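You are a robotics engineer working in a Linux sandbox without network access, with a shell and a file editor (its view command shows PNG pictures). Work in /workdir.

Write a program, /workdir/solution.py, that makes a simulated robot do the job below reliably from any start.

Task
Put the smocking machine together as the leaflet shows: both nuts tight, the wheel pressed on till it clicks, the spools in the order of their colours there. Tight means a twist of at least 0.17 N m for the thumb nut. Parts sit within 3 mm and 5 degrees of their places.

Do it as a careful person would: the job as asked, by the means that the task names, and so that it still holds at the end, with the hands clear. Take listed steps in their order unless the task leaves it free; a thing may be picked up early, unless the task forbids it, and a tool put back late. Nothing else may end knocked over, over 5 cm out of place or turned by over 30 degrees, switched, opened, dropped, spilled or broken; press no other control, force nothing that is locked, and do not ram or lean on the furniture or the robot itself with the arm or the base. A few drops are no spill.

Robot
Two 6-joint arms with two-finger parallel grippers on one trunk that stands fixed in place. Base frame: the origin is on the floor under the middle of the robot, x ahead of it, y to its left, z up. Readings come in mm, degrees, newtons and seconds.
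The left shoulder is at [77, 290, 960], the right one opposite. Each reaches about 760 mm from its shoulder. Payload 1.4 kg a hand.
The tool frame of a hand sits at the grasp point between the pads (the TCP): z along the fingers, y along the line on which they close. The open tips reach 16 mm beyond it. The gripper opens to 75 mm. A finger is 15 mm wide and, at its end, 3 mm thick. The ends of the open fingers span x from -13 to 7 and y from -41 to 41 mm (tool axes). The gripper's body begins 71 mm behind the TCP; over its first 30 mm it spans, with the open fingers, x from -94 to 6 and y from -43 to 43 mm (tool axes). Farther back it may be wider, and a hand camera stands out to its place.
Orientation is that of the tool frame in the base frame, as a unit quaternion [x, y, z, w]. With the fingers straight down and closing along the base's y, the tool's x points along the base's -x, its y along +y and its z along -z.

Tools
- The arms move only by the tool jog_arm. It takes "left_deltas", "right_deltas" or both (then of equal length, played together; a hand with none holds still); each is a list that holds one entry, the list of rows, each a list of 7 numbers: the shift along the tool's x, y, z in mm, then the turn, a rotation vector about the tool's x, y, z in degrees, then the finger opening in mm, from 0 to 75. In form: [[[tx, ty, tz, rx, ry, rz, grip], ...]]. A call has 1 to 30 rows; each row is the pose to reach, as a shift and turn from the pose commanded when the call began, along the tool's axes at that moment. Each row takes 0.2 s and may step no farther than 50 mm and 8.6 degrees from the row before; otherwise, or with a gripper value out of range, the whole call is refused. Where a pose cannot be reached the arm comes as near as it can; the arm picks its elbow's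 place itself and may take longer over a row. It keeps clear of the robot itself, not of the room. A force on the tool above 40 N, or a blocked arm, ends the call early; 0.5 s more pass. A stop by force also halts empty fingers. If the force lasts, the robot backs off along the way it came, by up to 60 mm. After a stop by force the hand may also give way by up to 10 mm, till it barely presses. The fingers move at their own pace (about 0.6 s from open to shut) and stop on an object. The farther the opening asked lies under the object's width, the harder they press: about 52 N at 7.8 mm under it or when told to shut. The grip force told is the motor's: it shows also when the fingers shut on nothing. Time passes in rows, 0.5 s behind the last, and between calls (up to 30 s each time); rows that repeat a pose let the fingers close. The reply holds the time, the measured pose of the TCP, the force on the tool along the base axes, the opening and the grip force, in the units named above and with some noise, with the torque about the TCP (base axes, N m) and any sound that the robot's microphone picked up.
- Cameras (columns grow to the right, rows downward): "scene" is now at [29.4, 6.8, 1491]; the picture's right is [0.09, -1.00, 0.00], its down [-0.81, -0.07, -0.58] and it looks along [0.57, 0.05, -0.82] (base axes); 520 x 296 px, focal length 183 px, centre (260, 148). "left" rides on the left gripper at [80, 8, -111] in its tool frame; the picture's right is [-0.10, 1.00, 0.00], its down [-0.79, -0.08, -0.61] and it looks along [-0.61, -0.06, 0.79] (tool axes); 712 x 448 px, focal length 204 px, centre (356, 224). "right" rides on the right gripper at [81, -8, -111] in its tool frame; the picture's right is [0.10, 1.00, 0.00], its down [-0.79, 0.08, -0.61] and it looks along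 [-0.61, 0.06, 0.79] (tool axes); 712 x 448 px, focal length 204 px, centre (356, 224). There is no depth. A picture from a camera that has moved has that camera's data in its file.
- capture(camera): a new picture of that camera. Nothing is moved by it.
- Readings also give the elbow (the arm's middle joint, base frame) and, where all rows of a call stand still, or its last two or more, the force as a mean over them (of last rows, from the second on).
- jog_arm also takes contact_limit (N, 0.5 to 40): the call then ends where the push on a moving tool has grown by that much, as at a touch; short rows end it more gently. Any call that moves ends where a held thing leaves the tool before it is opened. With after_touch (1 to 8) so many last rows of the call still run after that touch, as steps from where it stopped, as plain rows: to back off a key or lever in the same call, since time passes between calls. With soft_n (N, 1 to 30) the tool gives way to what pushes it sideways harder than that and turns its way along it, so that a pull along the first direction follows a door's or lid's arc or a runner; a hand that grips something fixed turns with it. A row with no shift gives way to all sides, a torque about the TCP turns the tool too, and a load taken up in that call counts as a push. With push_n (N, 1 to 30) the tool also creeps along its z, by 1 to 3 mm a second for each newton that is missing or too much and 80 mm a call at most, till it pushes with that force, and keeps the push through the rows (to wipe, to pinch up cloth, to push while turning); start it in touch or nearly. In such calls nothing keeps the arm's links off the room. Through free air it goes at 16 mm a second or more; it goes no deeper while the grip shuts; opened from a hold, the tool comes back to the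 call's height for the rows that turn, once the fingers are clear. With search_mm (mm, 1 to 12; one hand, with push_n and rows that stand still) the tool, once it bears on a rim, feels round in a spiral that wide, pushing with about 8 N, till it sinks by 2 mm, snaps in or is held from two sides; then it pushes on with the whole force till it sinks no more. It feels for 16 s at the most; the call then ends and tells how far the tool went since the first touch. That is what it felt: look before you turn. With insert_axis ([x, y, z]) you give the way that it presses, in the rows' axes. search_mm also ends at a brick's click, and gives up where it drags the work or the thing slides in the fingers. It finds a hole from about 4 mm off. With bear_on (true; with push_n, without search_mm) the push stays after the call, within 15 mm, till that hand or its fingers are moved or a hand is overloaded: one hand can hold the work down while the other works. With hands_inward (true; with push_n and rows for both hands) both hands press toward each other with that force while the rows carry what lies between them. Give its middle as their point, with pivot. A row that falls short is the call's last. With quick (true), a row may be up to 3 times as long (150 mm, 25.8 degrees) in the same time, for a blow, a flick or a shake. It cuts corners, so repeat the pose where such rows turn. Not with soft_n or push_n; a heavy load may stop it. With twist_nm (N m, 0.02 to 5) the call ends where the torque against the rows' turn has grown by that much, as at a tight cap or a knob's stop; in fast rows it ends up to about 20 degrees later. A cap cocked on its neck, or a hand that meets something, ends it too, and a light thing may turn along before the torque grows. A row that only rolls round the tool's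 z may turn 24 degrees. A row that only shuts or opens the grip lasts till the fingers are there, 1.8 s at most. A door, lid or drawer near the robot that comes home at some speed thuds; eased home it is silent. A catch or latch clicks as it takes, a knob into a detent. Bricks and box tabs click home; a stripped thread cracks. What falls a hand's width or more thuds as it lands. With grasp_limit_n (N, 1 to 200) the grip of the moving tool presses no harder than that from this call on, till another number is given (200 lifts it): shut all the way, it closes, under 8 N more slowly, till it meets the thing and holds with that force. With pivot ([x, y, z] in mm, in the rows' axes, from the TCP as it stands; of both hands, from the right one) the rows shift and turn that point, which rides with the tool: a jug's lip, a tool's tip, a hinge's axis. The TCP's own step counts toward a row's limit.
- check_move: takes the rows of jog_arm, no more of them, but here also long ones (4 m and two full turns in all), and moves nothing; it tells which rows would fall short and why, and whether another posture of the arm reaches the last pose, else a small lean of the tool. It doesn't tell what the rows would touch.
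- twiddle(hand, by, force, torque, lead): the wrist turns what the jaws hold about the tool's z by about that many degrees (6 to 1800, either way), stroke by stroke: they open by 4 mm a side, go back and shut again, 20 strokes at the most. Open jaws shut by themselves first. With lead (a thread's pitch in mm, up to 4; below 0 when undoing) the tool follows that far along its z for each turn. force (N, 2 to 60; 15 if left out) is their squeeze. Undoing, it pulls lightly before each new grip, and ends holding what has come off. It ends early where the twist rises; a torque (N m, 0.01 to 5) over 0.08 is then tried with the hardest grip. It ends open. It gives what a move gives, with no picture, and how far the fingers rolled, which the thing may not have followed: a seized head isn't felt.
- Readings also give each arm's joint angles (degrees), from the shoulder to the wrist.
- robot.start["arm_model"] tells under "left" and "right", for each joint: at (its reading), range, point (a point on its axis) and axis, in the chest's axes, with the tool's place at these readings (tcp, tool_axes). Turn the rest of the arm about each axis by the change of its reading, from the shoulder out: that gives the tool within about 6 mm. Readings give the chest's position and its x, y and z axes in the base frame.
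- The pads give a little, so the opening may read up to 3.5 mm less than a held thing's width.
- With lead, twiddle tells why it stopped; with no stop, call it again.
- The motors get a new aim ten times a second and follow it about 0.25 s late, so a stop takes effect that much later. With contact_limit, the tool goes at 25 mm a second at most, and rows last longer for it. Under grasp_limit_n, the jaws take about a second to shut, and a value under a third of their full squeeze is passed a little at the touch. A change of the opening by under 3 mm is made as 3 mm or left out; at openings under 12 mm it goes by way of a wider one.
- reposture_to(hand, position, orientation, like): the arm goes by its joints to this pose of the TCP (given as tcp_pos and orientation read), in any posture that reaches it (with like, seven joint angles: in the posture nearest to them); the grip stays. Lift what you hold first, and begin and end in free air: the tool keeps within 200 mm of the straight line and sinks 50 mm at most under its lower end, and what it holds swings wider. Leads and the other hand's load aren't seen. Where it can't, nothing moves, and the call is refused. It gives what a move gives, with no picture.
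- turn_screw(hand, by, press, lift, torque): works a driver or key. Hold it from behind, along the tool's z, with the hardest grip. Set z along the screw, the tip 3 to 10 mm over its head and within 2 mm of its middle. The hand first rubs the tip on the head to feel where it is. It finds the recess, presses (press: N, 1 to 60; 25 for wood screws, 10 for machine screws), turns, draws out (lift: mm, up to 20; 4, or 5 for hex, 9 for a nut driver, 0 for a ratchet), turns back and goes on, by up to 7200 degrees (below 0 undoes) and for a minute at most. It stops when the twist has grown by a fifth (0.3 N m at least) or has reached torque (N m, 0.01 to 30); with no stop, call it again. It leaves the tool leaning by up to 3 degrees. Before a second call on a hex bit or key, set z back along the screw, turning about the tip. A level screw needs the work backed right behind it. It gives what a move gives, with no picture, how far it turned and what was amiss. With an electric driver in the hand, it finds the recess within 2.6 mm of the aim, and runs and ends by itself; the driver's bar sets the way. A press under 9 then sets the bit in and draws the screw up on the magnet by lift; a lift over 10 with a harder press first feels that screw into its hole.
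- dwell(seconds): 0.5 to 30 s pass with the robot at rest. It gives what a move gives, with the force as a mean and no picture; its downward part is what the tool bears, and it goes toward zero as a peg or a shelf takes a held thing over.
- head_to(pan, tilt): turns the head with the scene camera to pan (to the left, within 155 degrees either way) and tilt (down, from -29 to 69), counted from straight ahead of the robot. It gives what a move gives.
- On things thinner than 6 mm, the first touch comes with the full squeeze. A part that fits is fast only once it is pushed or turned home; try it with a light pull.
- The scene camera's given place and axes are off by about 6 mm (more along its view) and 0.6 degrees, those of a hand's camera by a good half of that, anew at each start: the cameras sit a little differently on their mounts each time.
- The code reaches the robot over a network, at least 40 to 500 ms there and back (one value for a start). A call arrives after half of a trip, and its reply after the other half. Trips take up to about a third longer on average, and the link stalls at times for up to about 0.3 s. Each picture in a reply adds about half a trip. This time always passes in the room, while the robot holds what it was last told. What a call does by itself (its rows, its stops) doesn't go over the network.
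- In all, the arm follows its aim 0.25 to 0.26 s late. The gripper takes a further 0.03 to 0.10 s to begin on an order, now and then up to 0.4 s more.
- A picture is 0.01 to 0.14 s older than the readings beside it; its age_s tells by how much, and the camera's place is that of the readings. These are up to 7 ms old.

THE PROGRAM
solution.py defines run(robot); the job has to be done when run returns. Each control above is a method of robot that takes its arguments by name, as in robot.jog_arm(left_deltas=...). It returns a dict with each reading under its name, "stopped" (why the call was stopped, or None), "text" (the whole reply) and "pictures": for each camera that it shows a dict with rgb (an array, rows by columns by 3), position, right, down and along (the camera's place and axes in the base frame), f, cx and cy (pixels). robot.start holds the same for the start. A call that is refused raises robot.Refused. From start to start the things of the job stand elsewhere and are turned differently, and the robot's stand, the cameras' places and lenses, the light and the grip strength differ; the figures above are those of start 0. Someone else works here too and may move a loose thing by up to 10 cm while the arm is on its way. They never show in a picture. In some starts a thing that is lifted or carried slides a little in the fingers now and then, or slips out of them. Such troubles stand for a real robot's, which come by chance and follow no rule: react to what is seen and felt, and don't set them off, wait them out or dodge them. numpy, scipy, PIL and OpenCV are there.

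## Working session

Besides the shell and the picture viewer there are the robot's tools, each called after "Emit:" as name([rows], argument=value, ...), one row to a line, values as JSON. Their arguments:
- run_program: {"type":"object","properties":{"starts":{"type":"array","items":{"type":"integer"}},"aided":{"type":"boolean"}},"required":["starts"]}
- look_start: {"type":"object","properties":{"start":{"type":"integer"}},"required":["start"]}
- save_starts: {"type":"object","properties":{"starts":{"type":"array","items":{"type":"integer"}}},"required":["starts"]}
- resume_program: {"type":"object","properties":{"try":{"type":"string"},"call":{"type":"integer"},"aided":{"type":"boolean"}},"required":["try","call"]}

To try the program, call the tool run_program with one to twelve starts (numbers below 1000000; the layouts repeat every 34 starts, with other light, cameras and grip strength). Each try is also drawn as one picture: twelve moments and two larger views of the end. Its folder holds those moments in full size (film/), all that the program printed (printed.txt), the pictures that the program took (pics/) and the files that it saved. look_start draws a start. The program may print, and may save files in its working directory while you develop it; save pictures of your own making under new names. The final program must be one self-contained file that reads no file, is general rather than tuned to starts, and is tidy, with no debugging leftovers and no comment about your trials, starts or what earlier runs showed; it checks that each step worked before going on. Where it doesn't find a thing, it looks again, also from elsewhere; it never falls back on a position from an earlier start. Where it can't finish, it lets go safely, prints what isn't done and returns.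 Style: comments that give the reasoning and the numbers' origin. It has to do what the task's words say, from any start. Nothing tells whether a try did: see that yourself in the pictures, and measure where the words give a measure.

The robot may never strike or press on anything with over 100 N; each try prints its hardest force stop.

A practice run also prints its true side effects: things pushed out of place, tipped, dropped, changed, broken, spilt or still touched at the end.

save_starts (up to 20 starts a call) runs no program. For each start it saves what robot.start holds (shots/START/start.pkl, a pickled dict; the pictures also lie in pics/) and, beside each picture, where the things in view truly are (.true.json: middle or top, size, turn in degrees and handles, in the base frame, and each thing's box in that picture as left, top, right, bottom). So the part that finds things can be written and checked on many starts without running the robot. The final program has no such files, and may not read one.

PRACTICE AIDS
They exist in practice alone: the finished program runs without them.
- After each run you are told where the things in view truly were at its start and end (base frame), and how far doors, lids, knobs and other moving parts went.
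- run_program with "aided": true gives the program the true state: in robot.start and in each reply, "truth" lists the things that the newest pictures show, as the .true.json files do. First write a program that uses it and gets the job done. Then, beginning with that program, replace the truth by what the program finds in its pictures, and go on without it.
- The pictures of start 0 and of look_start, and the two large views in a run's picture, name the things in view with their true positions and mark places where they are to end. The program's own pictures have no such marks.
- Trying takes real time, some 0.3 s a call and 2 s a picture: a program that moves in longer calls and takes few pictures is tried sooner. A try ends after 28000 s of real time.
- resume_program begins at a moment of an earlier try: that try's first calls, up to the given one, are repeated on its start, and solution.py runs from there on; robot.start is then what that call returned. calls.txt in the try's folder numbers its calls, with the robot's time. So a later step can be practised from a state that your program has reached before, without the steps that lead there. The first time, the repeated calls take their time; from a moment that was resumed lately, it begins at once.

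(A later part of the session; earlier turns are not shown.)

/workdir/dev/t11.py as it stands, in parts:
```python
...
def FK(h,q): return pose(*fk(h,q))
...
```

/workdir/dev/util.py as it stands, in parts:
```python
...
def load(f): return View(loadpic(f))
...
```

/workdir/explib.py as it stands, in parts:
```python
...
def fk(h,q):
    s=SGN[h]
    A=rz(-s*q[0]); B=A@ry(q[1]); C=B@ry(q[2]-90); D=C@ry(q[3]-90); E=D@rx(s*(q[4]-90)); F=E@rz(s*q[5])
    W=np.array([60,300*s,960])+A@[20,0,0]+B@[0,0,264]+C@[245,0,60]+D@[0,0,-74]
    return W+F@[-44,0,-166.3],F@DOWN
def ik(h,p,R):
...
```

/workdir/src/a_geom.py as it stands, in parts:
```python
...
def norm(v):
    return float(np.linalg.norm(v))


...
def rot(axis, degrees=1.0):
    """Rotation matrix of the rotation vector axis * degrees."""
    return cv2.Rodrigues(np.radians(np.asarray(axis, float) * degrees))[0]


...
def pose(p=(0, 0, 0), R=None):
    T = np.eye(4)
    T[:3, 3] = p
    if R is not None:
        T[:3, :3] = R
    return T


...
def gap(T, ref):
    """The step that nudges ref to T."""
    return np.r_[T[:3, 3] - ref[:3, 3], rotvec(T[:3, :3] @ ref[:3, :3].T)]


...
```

View /tmp/a.png

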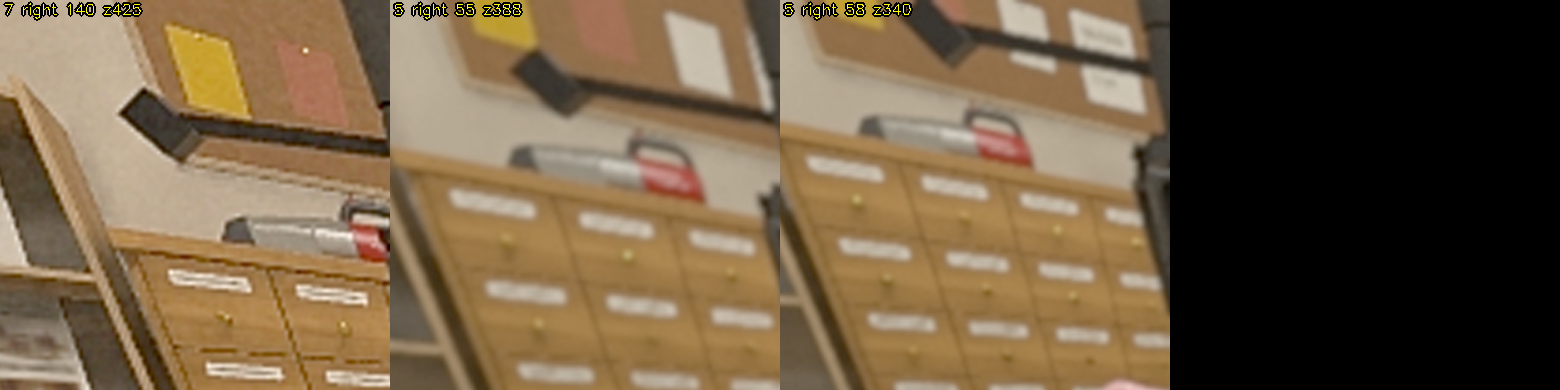

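View /workdir/runs/008_start41/film.png

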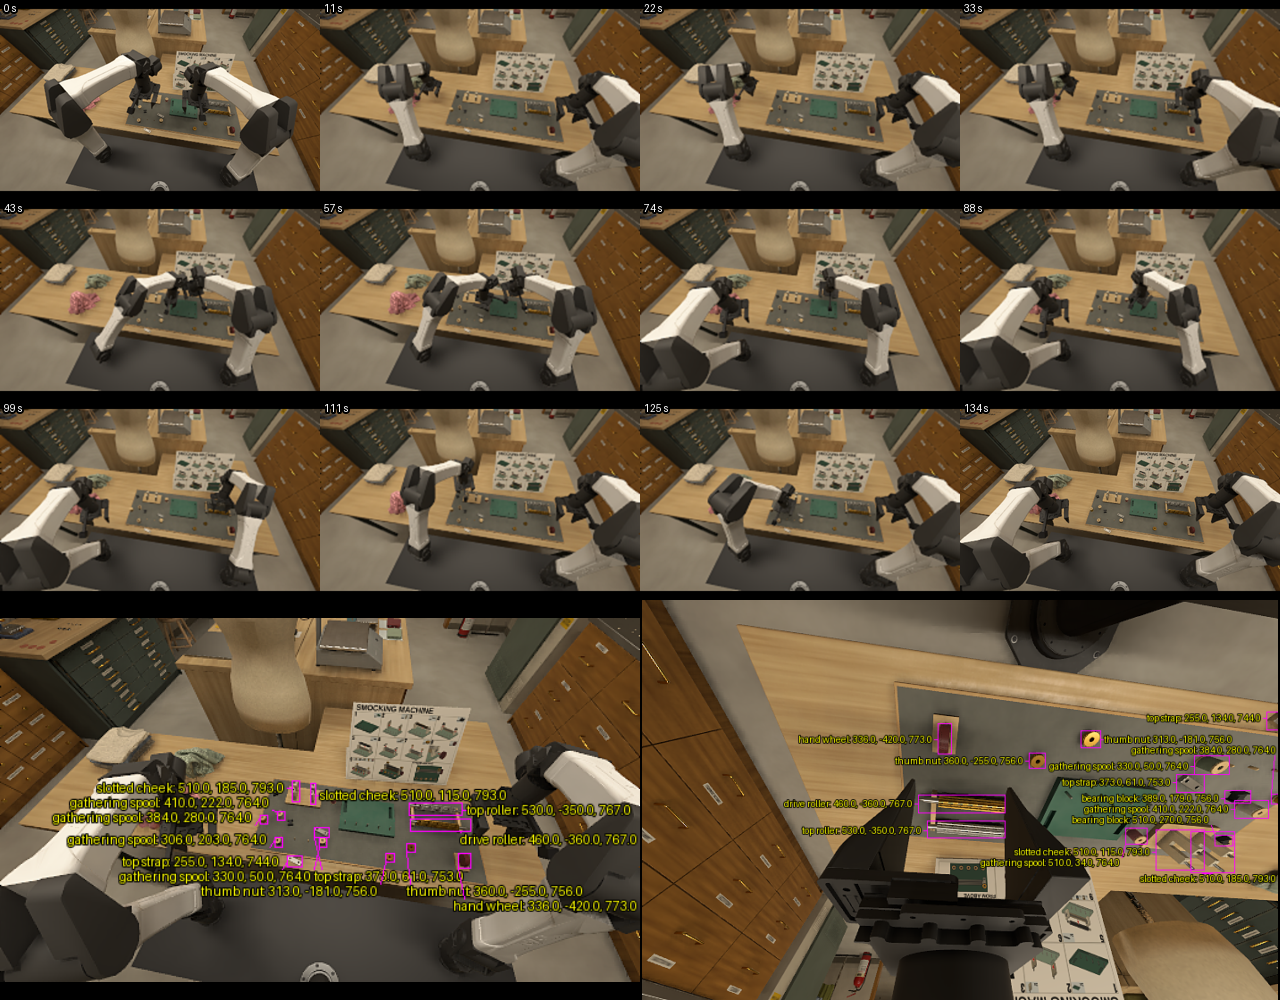

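```bash
cd /workdir; export OMP_NUM_THREADS=1; cat > dev/t20.py <<'EOF'
from t11 import *
import re
def jac(h,q):
    T=FK(h,q); J=np.array([gap(FK(h,q+e*.01),T)/.01 for e in np.eye(6)]).T
    return np.vstack([np.degrees(J[:3])/1000,J[3:]])
L=pickle.load(open('runs/007_start7/log.pkl','rb'))
rows=[];last=None;pq=None
for tag,r in L:
    if tag in('jog','dwell'): last=r
    if tag=='cmd':
        h,(p,R)=r; qc=ik(h,p,R); T=pose(last[h+'_tcp_pos'],Rotation.from_quat(last[h+'_orientation']).as_matrix()); q=ik(h,T[:3,3],T[:3,:3])
        tau=-jac(h,q).T@np.r_[last.get(h+'_mean force',last[h+'_force']),last[h+'_moment']]
        rows.append(np.r_[qc-q,tau,q-(pq if pq is not None else q)]); pq=q
A=np.array(rows); print(A)
for j in range(6):
    k=np.polyfit(A[:,6+j],A[:,j],1); print(j,k,np.std(A[:,j]-np.polyval(k,A[:,6+j])))
print(last['text'])
EOF
python dev/t20.py
```

```text
[[  0.03   0.29  -0.28  -0.3    0.53   0.41  -0.15   0.41  -0.23  -0.46   0.06   0.04   0.     0.     0.     0.     0.     0.  ]
 [ -0.05   0.34  -0.38  -0.03   0.44   0.22  -0.23  -0.71  -2.29  -1.7    0.15   0.02  -0.03   0.32  -0.48  -0.06   0.06   0.07]
 [ -0.03   0.26  -0.33   0.24   0.5    0.23  -0.07  -0.63  -2.19  -1.61   0.08  -0.    -0.13   0.45  -0.64  -0.06  -0.09  -0.12]
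 [  0.04   0.24  -0.3    0.45   0.43   0.09  -0.19  -0.68  -2.16  -1.55   0.11  -0.03  -0.19   0.39  -0.62   0.     0.04   0.04]
 [ -0.03   0.19  -0.2    0.52   0.39   0.02  -0.2   -0.93  -2.37  -1.61   0.14   0.    -0.04   0.43  -0.69   0.15   0.02  -0.05]
 [ -0.02   0.24  -0.23   0.5    0.38  -0.08  -0.32  -0.61  -2.21  -1.66   0.17  -0.1   -0.13   0.33  -0.57   0.24  -0.02  -0.01]
 [ -0.08  -0.01  -0.04   0.42   0.29  -0.01  -0.14   0.56   1.11   0.72   0.1   -0.05   0.17  -0.13   0.41  -0.14   0.11   0.04]
 [  0.06  -0.27  -0.     0.09   0.47   0.1   -0.05   0.37   2.01   1.65   0.04  -0.    -0.02  -0.12   0.56   0.11  -0.14   0.  ]
 [  0.06  -0.39   0.06  -0.12   0.43   0.2    0.07   0.34   2.11   1.7   -0.     0.01   0.11  -0.25   0.53  -0.01   0.07   0.01]
 [  0.06  -0.35  -0.03  -0.32   0.39   0.31   0.1    0.35   2.06   1.63   0.03   0.     0.12  -0.41   0.67  -0.02   0.07  -0.  ]
 [  0.04  -0.27  -0.11  -0.27   0.51   0.42   0.27   0.42   2.07   1.58  -0.04   0.06   0.13  -0.45   0.66  -0.25  -0.09   0.01]
 [ -0.04  -0.3    0.06  -0.41   0.51   0.45   0.28   0.43   2.14   1.67  -0.07   0.08   0.2   -0.34   0.41  -0.07   0.03   0.08]
 [  0.04  -0.21  -0.09  -0.35   0.53   0.53   0.25   0.46   2.12   1.59  -0.06   0.06   0.04  -0.46   0.73  -0.26   0.01   0.04]
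 [  0.08  -0.37   0.18  -0.58   0.57   0.56   0.26   0.27   1.99   1.58  -0.09   0.05   0.08  -0.21   0.29   0.03  -0.01   0.09]
 [ -0.09   0.29  -0.23   0.11   0.48   0.18  -0.12  -0.55  -1.92  -1.42   0.08   0.07  -0.19   0.45  -1.31  -0.08  -0.01   0.04]
 [ -0.01   0.29  -0.27   0.27   0.51   0.5    0.05  -0.72  -2.3   -1.65   0.04   0.03   0.18   0.17  -0.23  -0.06   0.04  -0.08]
 [  0.04   0.2   -0.14   0.34   0.49   0.55   0.31  -0.64  -2.27  -1.66  -0.1    0.1    0.21   0.27  -0.41   0.04   0.08   0.2 ]
 [  0.01   0.18  -0.02   0.35   0.45   0.53   0.19  -0.75  -2.32  -1.63  -0.04   0.11   0.28   0.2   -0.4    0.1    0.1    0.27]
 [  0.11   0.15   0.06   0.32   0.48   0.64   0.14  -0.77  -2.32  -1.64  -0.     0.1    0.15   0.21  -0.35   0.15   0.04   0.14]
 [ -0.     0.07  -0.01   0.47   0.44   0.52   0.43  -0.43  -1.67  -1.25  -0.14   0.11   0.37   0.26  -0.22  -0.04   0.1    0.36]
 [ -0.04   0.01   0.02   0.38   0.43   0.26  -0.08   0.37   0.53   0.29   0.08   0.04  -0.21  -0.12   0.25  -0.03  -0.06   0.02]
 [ -0.13  -0.2    0.3    0.3    0.4    0.04  -0.16   0.54   1.25   0.88   0.08  -0.04  -0.16   0.03   0.    -0.02  -0.03  -0.03]
 [ -0.04  -0.27   0.15   0.28   0.34  -0.1   -0.1    0.45   1.85   1.45   0.08  -0.07  -0.34  -0.1    0.43  -0.09  -0.01  -0.11]
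 [  0.04  -0.41   0.27  -0.08   0.29  -0.37  -0.29   0.52   2.24   1.75   0.16  -0.08  -0.34  -0.04   0.15   0.25  -0.02   0.03]
 [ -0.06  -0.19  -0.01   0.06   0.13  -0.45  -0.2    0.42   2.05   1.59   0.15  -0.12  -0.16  -0.39   0.55  -0.24   0.1   -0.17]
 [ -0.03  -0.37   0.14  -0.16   0.08  -0.42  -0.22   0.44   2.21   1.74   0.12  -0.13  -0.29   0.01   0.11   0.12  -0.02  -0.28]
 [ -0.07  -0.32   0.16  -0.23   0.07  -0.46  -0.32   0.3    2.06   1.64   0.15  -0.07  -0.22  -0.22   0.25  -0.03  -0.06  -0.21]
 [ -0.11  -0.21   0.06  -0.24   0.06  -0.5   -0.29   0.31   1.97   1.56   0.13  -0.16  -0.22  -0.28   0.36  -0.09  -0.05  -0.21]
 [  0.05   0.18  -0.21   0.01   0.19   0.13   0.13  -0.83  -1.59  -1.    -0.03   0.02   0.61   0.12  -0.52   0.05   0.07   0.12]
 [  0.12   0.11  -0.3    0.42   0.26   0.19   0.08  -0.84  -1.41  -0.78  -0.01   0.    -0.06  -0.09  -0.15  -0.01  -0.07  -0.05]
 [  0.09  -0.08  -0.35   0.55   0.28   0.16   0.13  -0.98  -1.11  -0.42  -0.05   0.01   0.03   0.03  -0.18   0.26  -0.02   0.03]
 [  0.23  -0.19  -0.23   0.44   0.33   0.18   0.02  -1.15  -0.81  -0.06   0.02  -0.01  -0.14  -0.04  -0.36   0.51  -0.05  -0.02]
 [  0.15  -0.25  -0.22   0.48   0.32   0.21   0.02  -1.16  -0.7    0.03  -0.01   0.     0.09  -0.1   -0.26   0.36   0.01  -0.03]
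 [  0.1   -0.19  -0.46   0.66   0.31   0.16   0.23  -1.21  -0.63   0.11  -0.09   0.06   0.05  -0.21  -0.01   0.22   0.01   0.05]
 [  0.17  -0.08  -0.04   0.24   0.3    0.23  -0.06   0.21   1.49   1.24   0.02  -0.01  -0.07   0.04  -0.17   0.02   0.01  -0.07]
 [  0.06   0.02   0.12  -0.27   0.22   0.14   0.19   0.64   1.48   0.97  -0.07  -0.02   0.11   0.06   0.08   0.11   0.08   0.1 ]
 [  0.06   0.14   0.12  -0.51   0.24   0.11   0.25   0.69   0.68   0.2   -0.09   0.04   0.01   0.04   0.24  -0.16  -0.02   0.03]
 [  0.09   0.26  -0.02  -0.48   0.25   0.16   0.17   0.79   0.53  -0.    -0.08   0.03  -0.03   0.04   0.38  -0.43  -0.01  -0.05]
 [  0.04   0.34   0.06  -0.63   0.24   0.11   0.06   0.91   0.43  -0.15  -0.01   0.02   0.05   0.08   0.16  -0.24   0.01   0.05]
 [ -0.     0.35   0.03  -0.51   0.22   0.19   0.04   0.99   0.61  -0.04  -0.01   0.03   0.04   0.15   0.26  -0.52   0.02  -0.08]
 [  0.02   0.34   0.18  -0.65   0.22   0.2    0.07   1.03   0.54  -0.1   -0.01   0.06  -0.02   0.17   0.08  -0.25  -0.    -0.02]
 [  0.09   0.33   0.2   -0.66   0.23   0.16  -0.18   0.96   0.48  -0.14   0.11  -0.02  -0.08   0.19   0.2   -0.39  -0.     0.04]
 [  0.1   -0.02  -0.33   0.58   0.26   0.17   0.07  -0.85  -0.73  -0.15  -0.03   0.02  -0.01  -0.15  -0.15  -0.06  -0.03  -0.01]
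 [ -0.16  -0.32   0.27  -0.77  -0.62  -0.61   0.08   0.3    1.9    1.45  -0.02  -0.1   -2.88  -2.13   3.87  -3.79  -7.07  -0.13]
 [ -0.05   0.23  -0.02   0.39   0.26   0.16   0.14  -0.63  -2.16  -1.55  -0.02   0.08   3.03   1.87  -4.17   3.98   7.07   0.14]
 [ -0.03   0.21   0.01   0.37   0.42   0.47   0.39  -0.57  -2.02  -1.52  -0.08   0.1    2.97   3.19  -4.95   5.42   7.51   0.97]
 [ -0.01  -0.18   0.18  -0.54  -0.49  -0.57  -0.18   0.14   1.85   1.54   0.04  -0.12  -3.02  -2.78   4.74  -4.48  -6.76  -0.24]
 [ -0.02   0.24  -0.1    0.37  -0.34  -0.37  -0.21  -0.35  -1.62  -1.33   0.06  -0.08  -1.32   6.11 -10.33  10.49  -3.6   -0.87]
 [  0.05  -0.34   0.3   -0.79   0.28   0.09   0.24   0.22   1.56   1.22  -0.03   0.02   1.26  -5.95  10.21 -10.24   2.84   0.21]
 [ -0.05  -0.29   0.23  -0.79   0.21   0.28   0.19   0.18   1.61   1.21  -0.04   0.09   1.59  -5.69   9.86 -11.38   3.79   0.13]
 [  0.02   0.27   0.01   0.44  -0.24   0.19  -0.22  -0.29  -1.44  -1.08   0.05  -0.04  -1.56   5.08  -9.57  10.14  -3.28  -0.23]
 [ -0.12   0.28  -0.1    0.37  -0.52  -0.73  -0.17   0.33   0.5    0.3    0.07  -0.08   0.13  -0.02   0.12   0.04  -1.78  -6.82]
 [ -0.09   0.18   0.02   0.28   0.35   0.68  -0.26  -0.22  -1.08  -0.81   0.17   0.03  -0.02   0.11  -0.13   0.12   1.2    6.33]
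 [ -0.08   0.04   0.24  -0.16   0.31   0.51   0.09  -0.5   -1.59  -1.14  -0.     0.13   0.01   0.21  -0.36   0.81   2.1    7.92]
 [ -0.05   0.02   0.11  -0.43  -0.48  -0.84  -0.01   0.1    0.13   0.06  -0.05  -0.08  -0.04  -0.05   0.27  -0.1   -1.27  -6.4 ]]
0 [0.13 0.01] 0.07388031603014511
1 [-0.07  0.  ] 0.24362105533260248
2 [ 0.07 -0.03] 0.15472657406714052
3 [-0.18  0.02] 0.3650808854841124
4 [-0.28  0.26] 0.2758670583239866
5 [4.47 0.09] 0.18163289519923825
clock: 249.2
left_tcp_pos: [331.6, 400.9, 950.2]
left_orientation: [-0.005, 1.0, -0.001, 0.0]
left_force: [2.2, 0.6, -0.8]
left_mean force: [1.7, 0.24, -0.7]
left_moment: [0.02, -0.04, 0.04]
left_gripper_width: 74.9
left_grip_force: 0.0
left_joint angles: [-17.8, 13.3, 0.0, 96.5, 70.3, 89.9, -17.2]
left_elbow: [137.0, 325.1, 1216.9]
right_tcp_pos: [331.9, -400.0, 949.1]
right_orientation: [-0.004, 1.0, 0.003, 0.003]
right_force: [-2.1, 0.3, 0.1]
right_mean force: [-0.85, 0.37, -0.16]
right_moment: [0.07, -0.07, 0.04]
right_gripper_width: 74.9
right_grip_force: 0.0
right_joint angles: [-17.7, 13.0, 0.0, 97.1, 69.7, 89.6, -18.2]
right_elbow: [135.0, -323.8, 1216.9]
chest position: [0.0, -0.2, 960.1]
chest axes: [[1.0, 0.0, 0.0], [0.0, 1.0, 0.0], [0.0, 0.0, 1.0]]
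head pan, tilt: [-2.7, 62.0]
```

```bash
cd /workdir; cat > src/b_joints.py <<'EOF'
from a_geom import *
# ----------------------------------------------------------------------------
# Kinematics. Lengths and ranges are those of the robot's arm model; side is 1 for the left arm, -1 for the right
# ----------------------------------------------------------------------------

DOWN = np.diag([-1.0, 1.0, -1.0])  # the tool's axes with the fingers straight down
UPPER_ARM, FOREARM, WRIST, HAND = np.array([[0, 0, 264], [245, 0, 60], [0, 0, -74], [-44, 0, -166.3]])
SHOULDER_OUT = 20.0
# The elbow is straight at 14 degrees, where the arm loses its stiffness and its way; 22 keeps off that.
JOINT_RANGE = np.array([[-148, 173], [-88, 118], [22, 175], [-88, 88], [2, 178], [-118, 118]], float)


def shoulder(side):
    return np.array([60.0, 300.0 * side, 960.0])


def chain(side, q):
    """The tool's pose at the joint angles q, and each joint's axis and a point on it."""
    a = rot(Z, -side * q[0])
    b = a @ rot(Y, q[1])
    c = b @ rot(Y, q[2] - 90)
    d = c @ rot(Y, q[3] - 90)
    e = d @ rot(X, side * (q[4] - 90))
    f = e @ rot(Z, side * q[5])
    points = np.cumsum([shoulder(side), a @ X * SHOULDER_OUT, b @ UPPER_ARM, c @ FOREARM, d @ WRIST, 0 * X], axis=0)
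    axes = np.array([-side * Z, a @ Y, a @ Y, a @ Y, side * d @ X, side * e @ Z])
    return pose(points[-1] + f @ HAND, f @ DOWN), axes, points


def forward(side, q):
    return chain(side, q)[0]


def jacobian(side, q, offset=0.0):
    """Shift (mm) and turn (degrees) of the point at this offset from the TCP, for a degree of each joint."""
    T, axes, points = chain(side, q)
    return np.c_[np.radians(np.cross(axes, T[:3, 3] + offset - points)), axes].T


def backward(side, T):
    """The joint angles for one tool pose or an array of them. Beyond reach, the elbow comes out straight."""
    f = T[..., :3, :3] @ DOWN
    wrist = T[..., :3, 3] - f @ HAND - shoulder(side)
    pan = np.arctan2(wrist[..., 1], wrist[..., 0])
    cos, sin = np.cos(pan)[..., None], np.sin(pan)[..., None]
    ahead, across = cos * f[..., 0, :] + sin * f[..., 1, :], cos * f[..., 1, :] - sin * f[..., 0, :]
    pitch = np.arctan2(ahead[..., 2], f[..., 2, 2])
    lean, roll = -np.arcsin(np.clip(across[..., 2], -1, 1)), np.arctan2(across[..., 0], across[..., 1])
    out = np.hypot(wrist[..., 0], wrist[..., 1]) - SHOULDER_OUT - WRIST[2] * np.sin(pitch)
    up = wrist[..., 2] - WRIST[2] * np.cos(pitch)
    upper, fore = norm(UPPER_ARM), norm(FOREARM)
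    bend = np.arccos(np.clip((out ** 2 + up ** 2 - upper ** 2 - fore ** 2) / (2 * upper * fore), -1, 1))
    lift = np.arctan2(out, up) - np.arctan2(fore * np.sin(bend), upper + fore * np.cos(bend))
    elbow = bend + np.arctan2(FOREARM[2], FOREARM[0])
    q = [-side * pan, lift, elbow, pitch - lift - elbow + np.pi, np.pi / 2 + side * lean, side * roll]
    return np.degrees(np.stack(q, -1))


def spare(q):
    """Degrees left to the nearest end of a joint's range."""
    return np.minimum(q - JOINT_RANGE[:, 0], JOINT_RANGE[:, 1] - q).min(-1)
EOF
python - <<'EOF'
import sys; sys.path[:0]=['/workdir/src','/workdir']
from b_joints import *
import explib
for s,h in((1,'left'),(-1,'right')):
    q=np.array([20,30,80,40,100,-30.]); T=forward(s,q); print(np.abs(T-pose(*explib.fk(h,q))).max(), backward(s,T), backward(s,np.array([T,T])).shape)
    print(np.abs(jacobian(s,q)-np.array([gap(forward(s,q+e*.001),T)/.001 for e in np.eye(6)]).T).max())
EOF
```

```text
1.1102230246251565e-16 [ 20.  30.  80.  40. 100. -30.] (2, 6)
7.229421656118618e-05
1.1102230246251565e-16 [ 20.  30.  80.  40. 100. -30.] (2, 6)
7.229421656118618e-05
```

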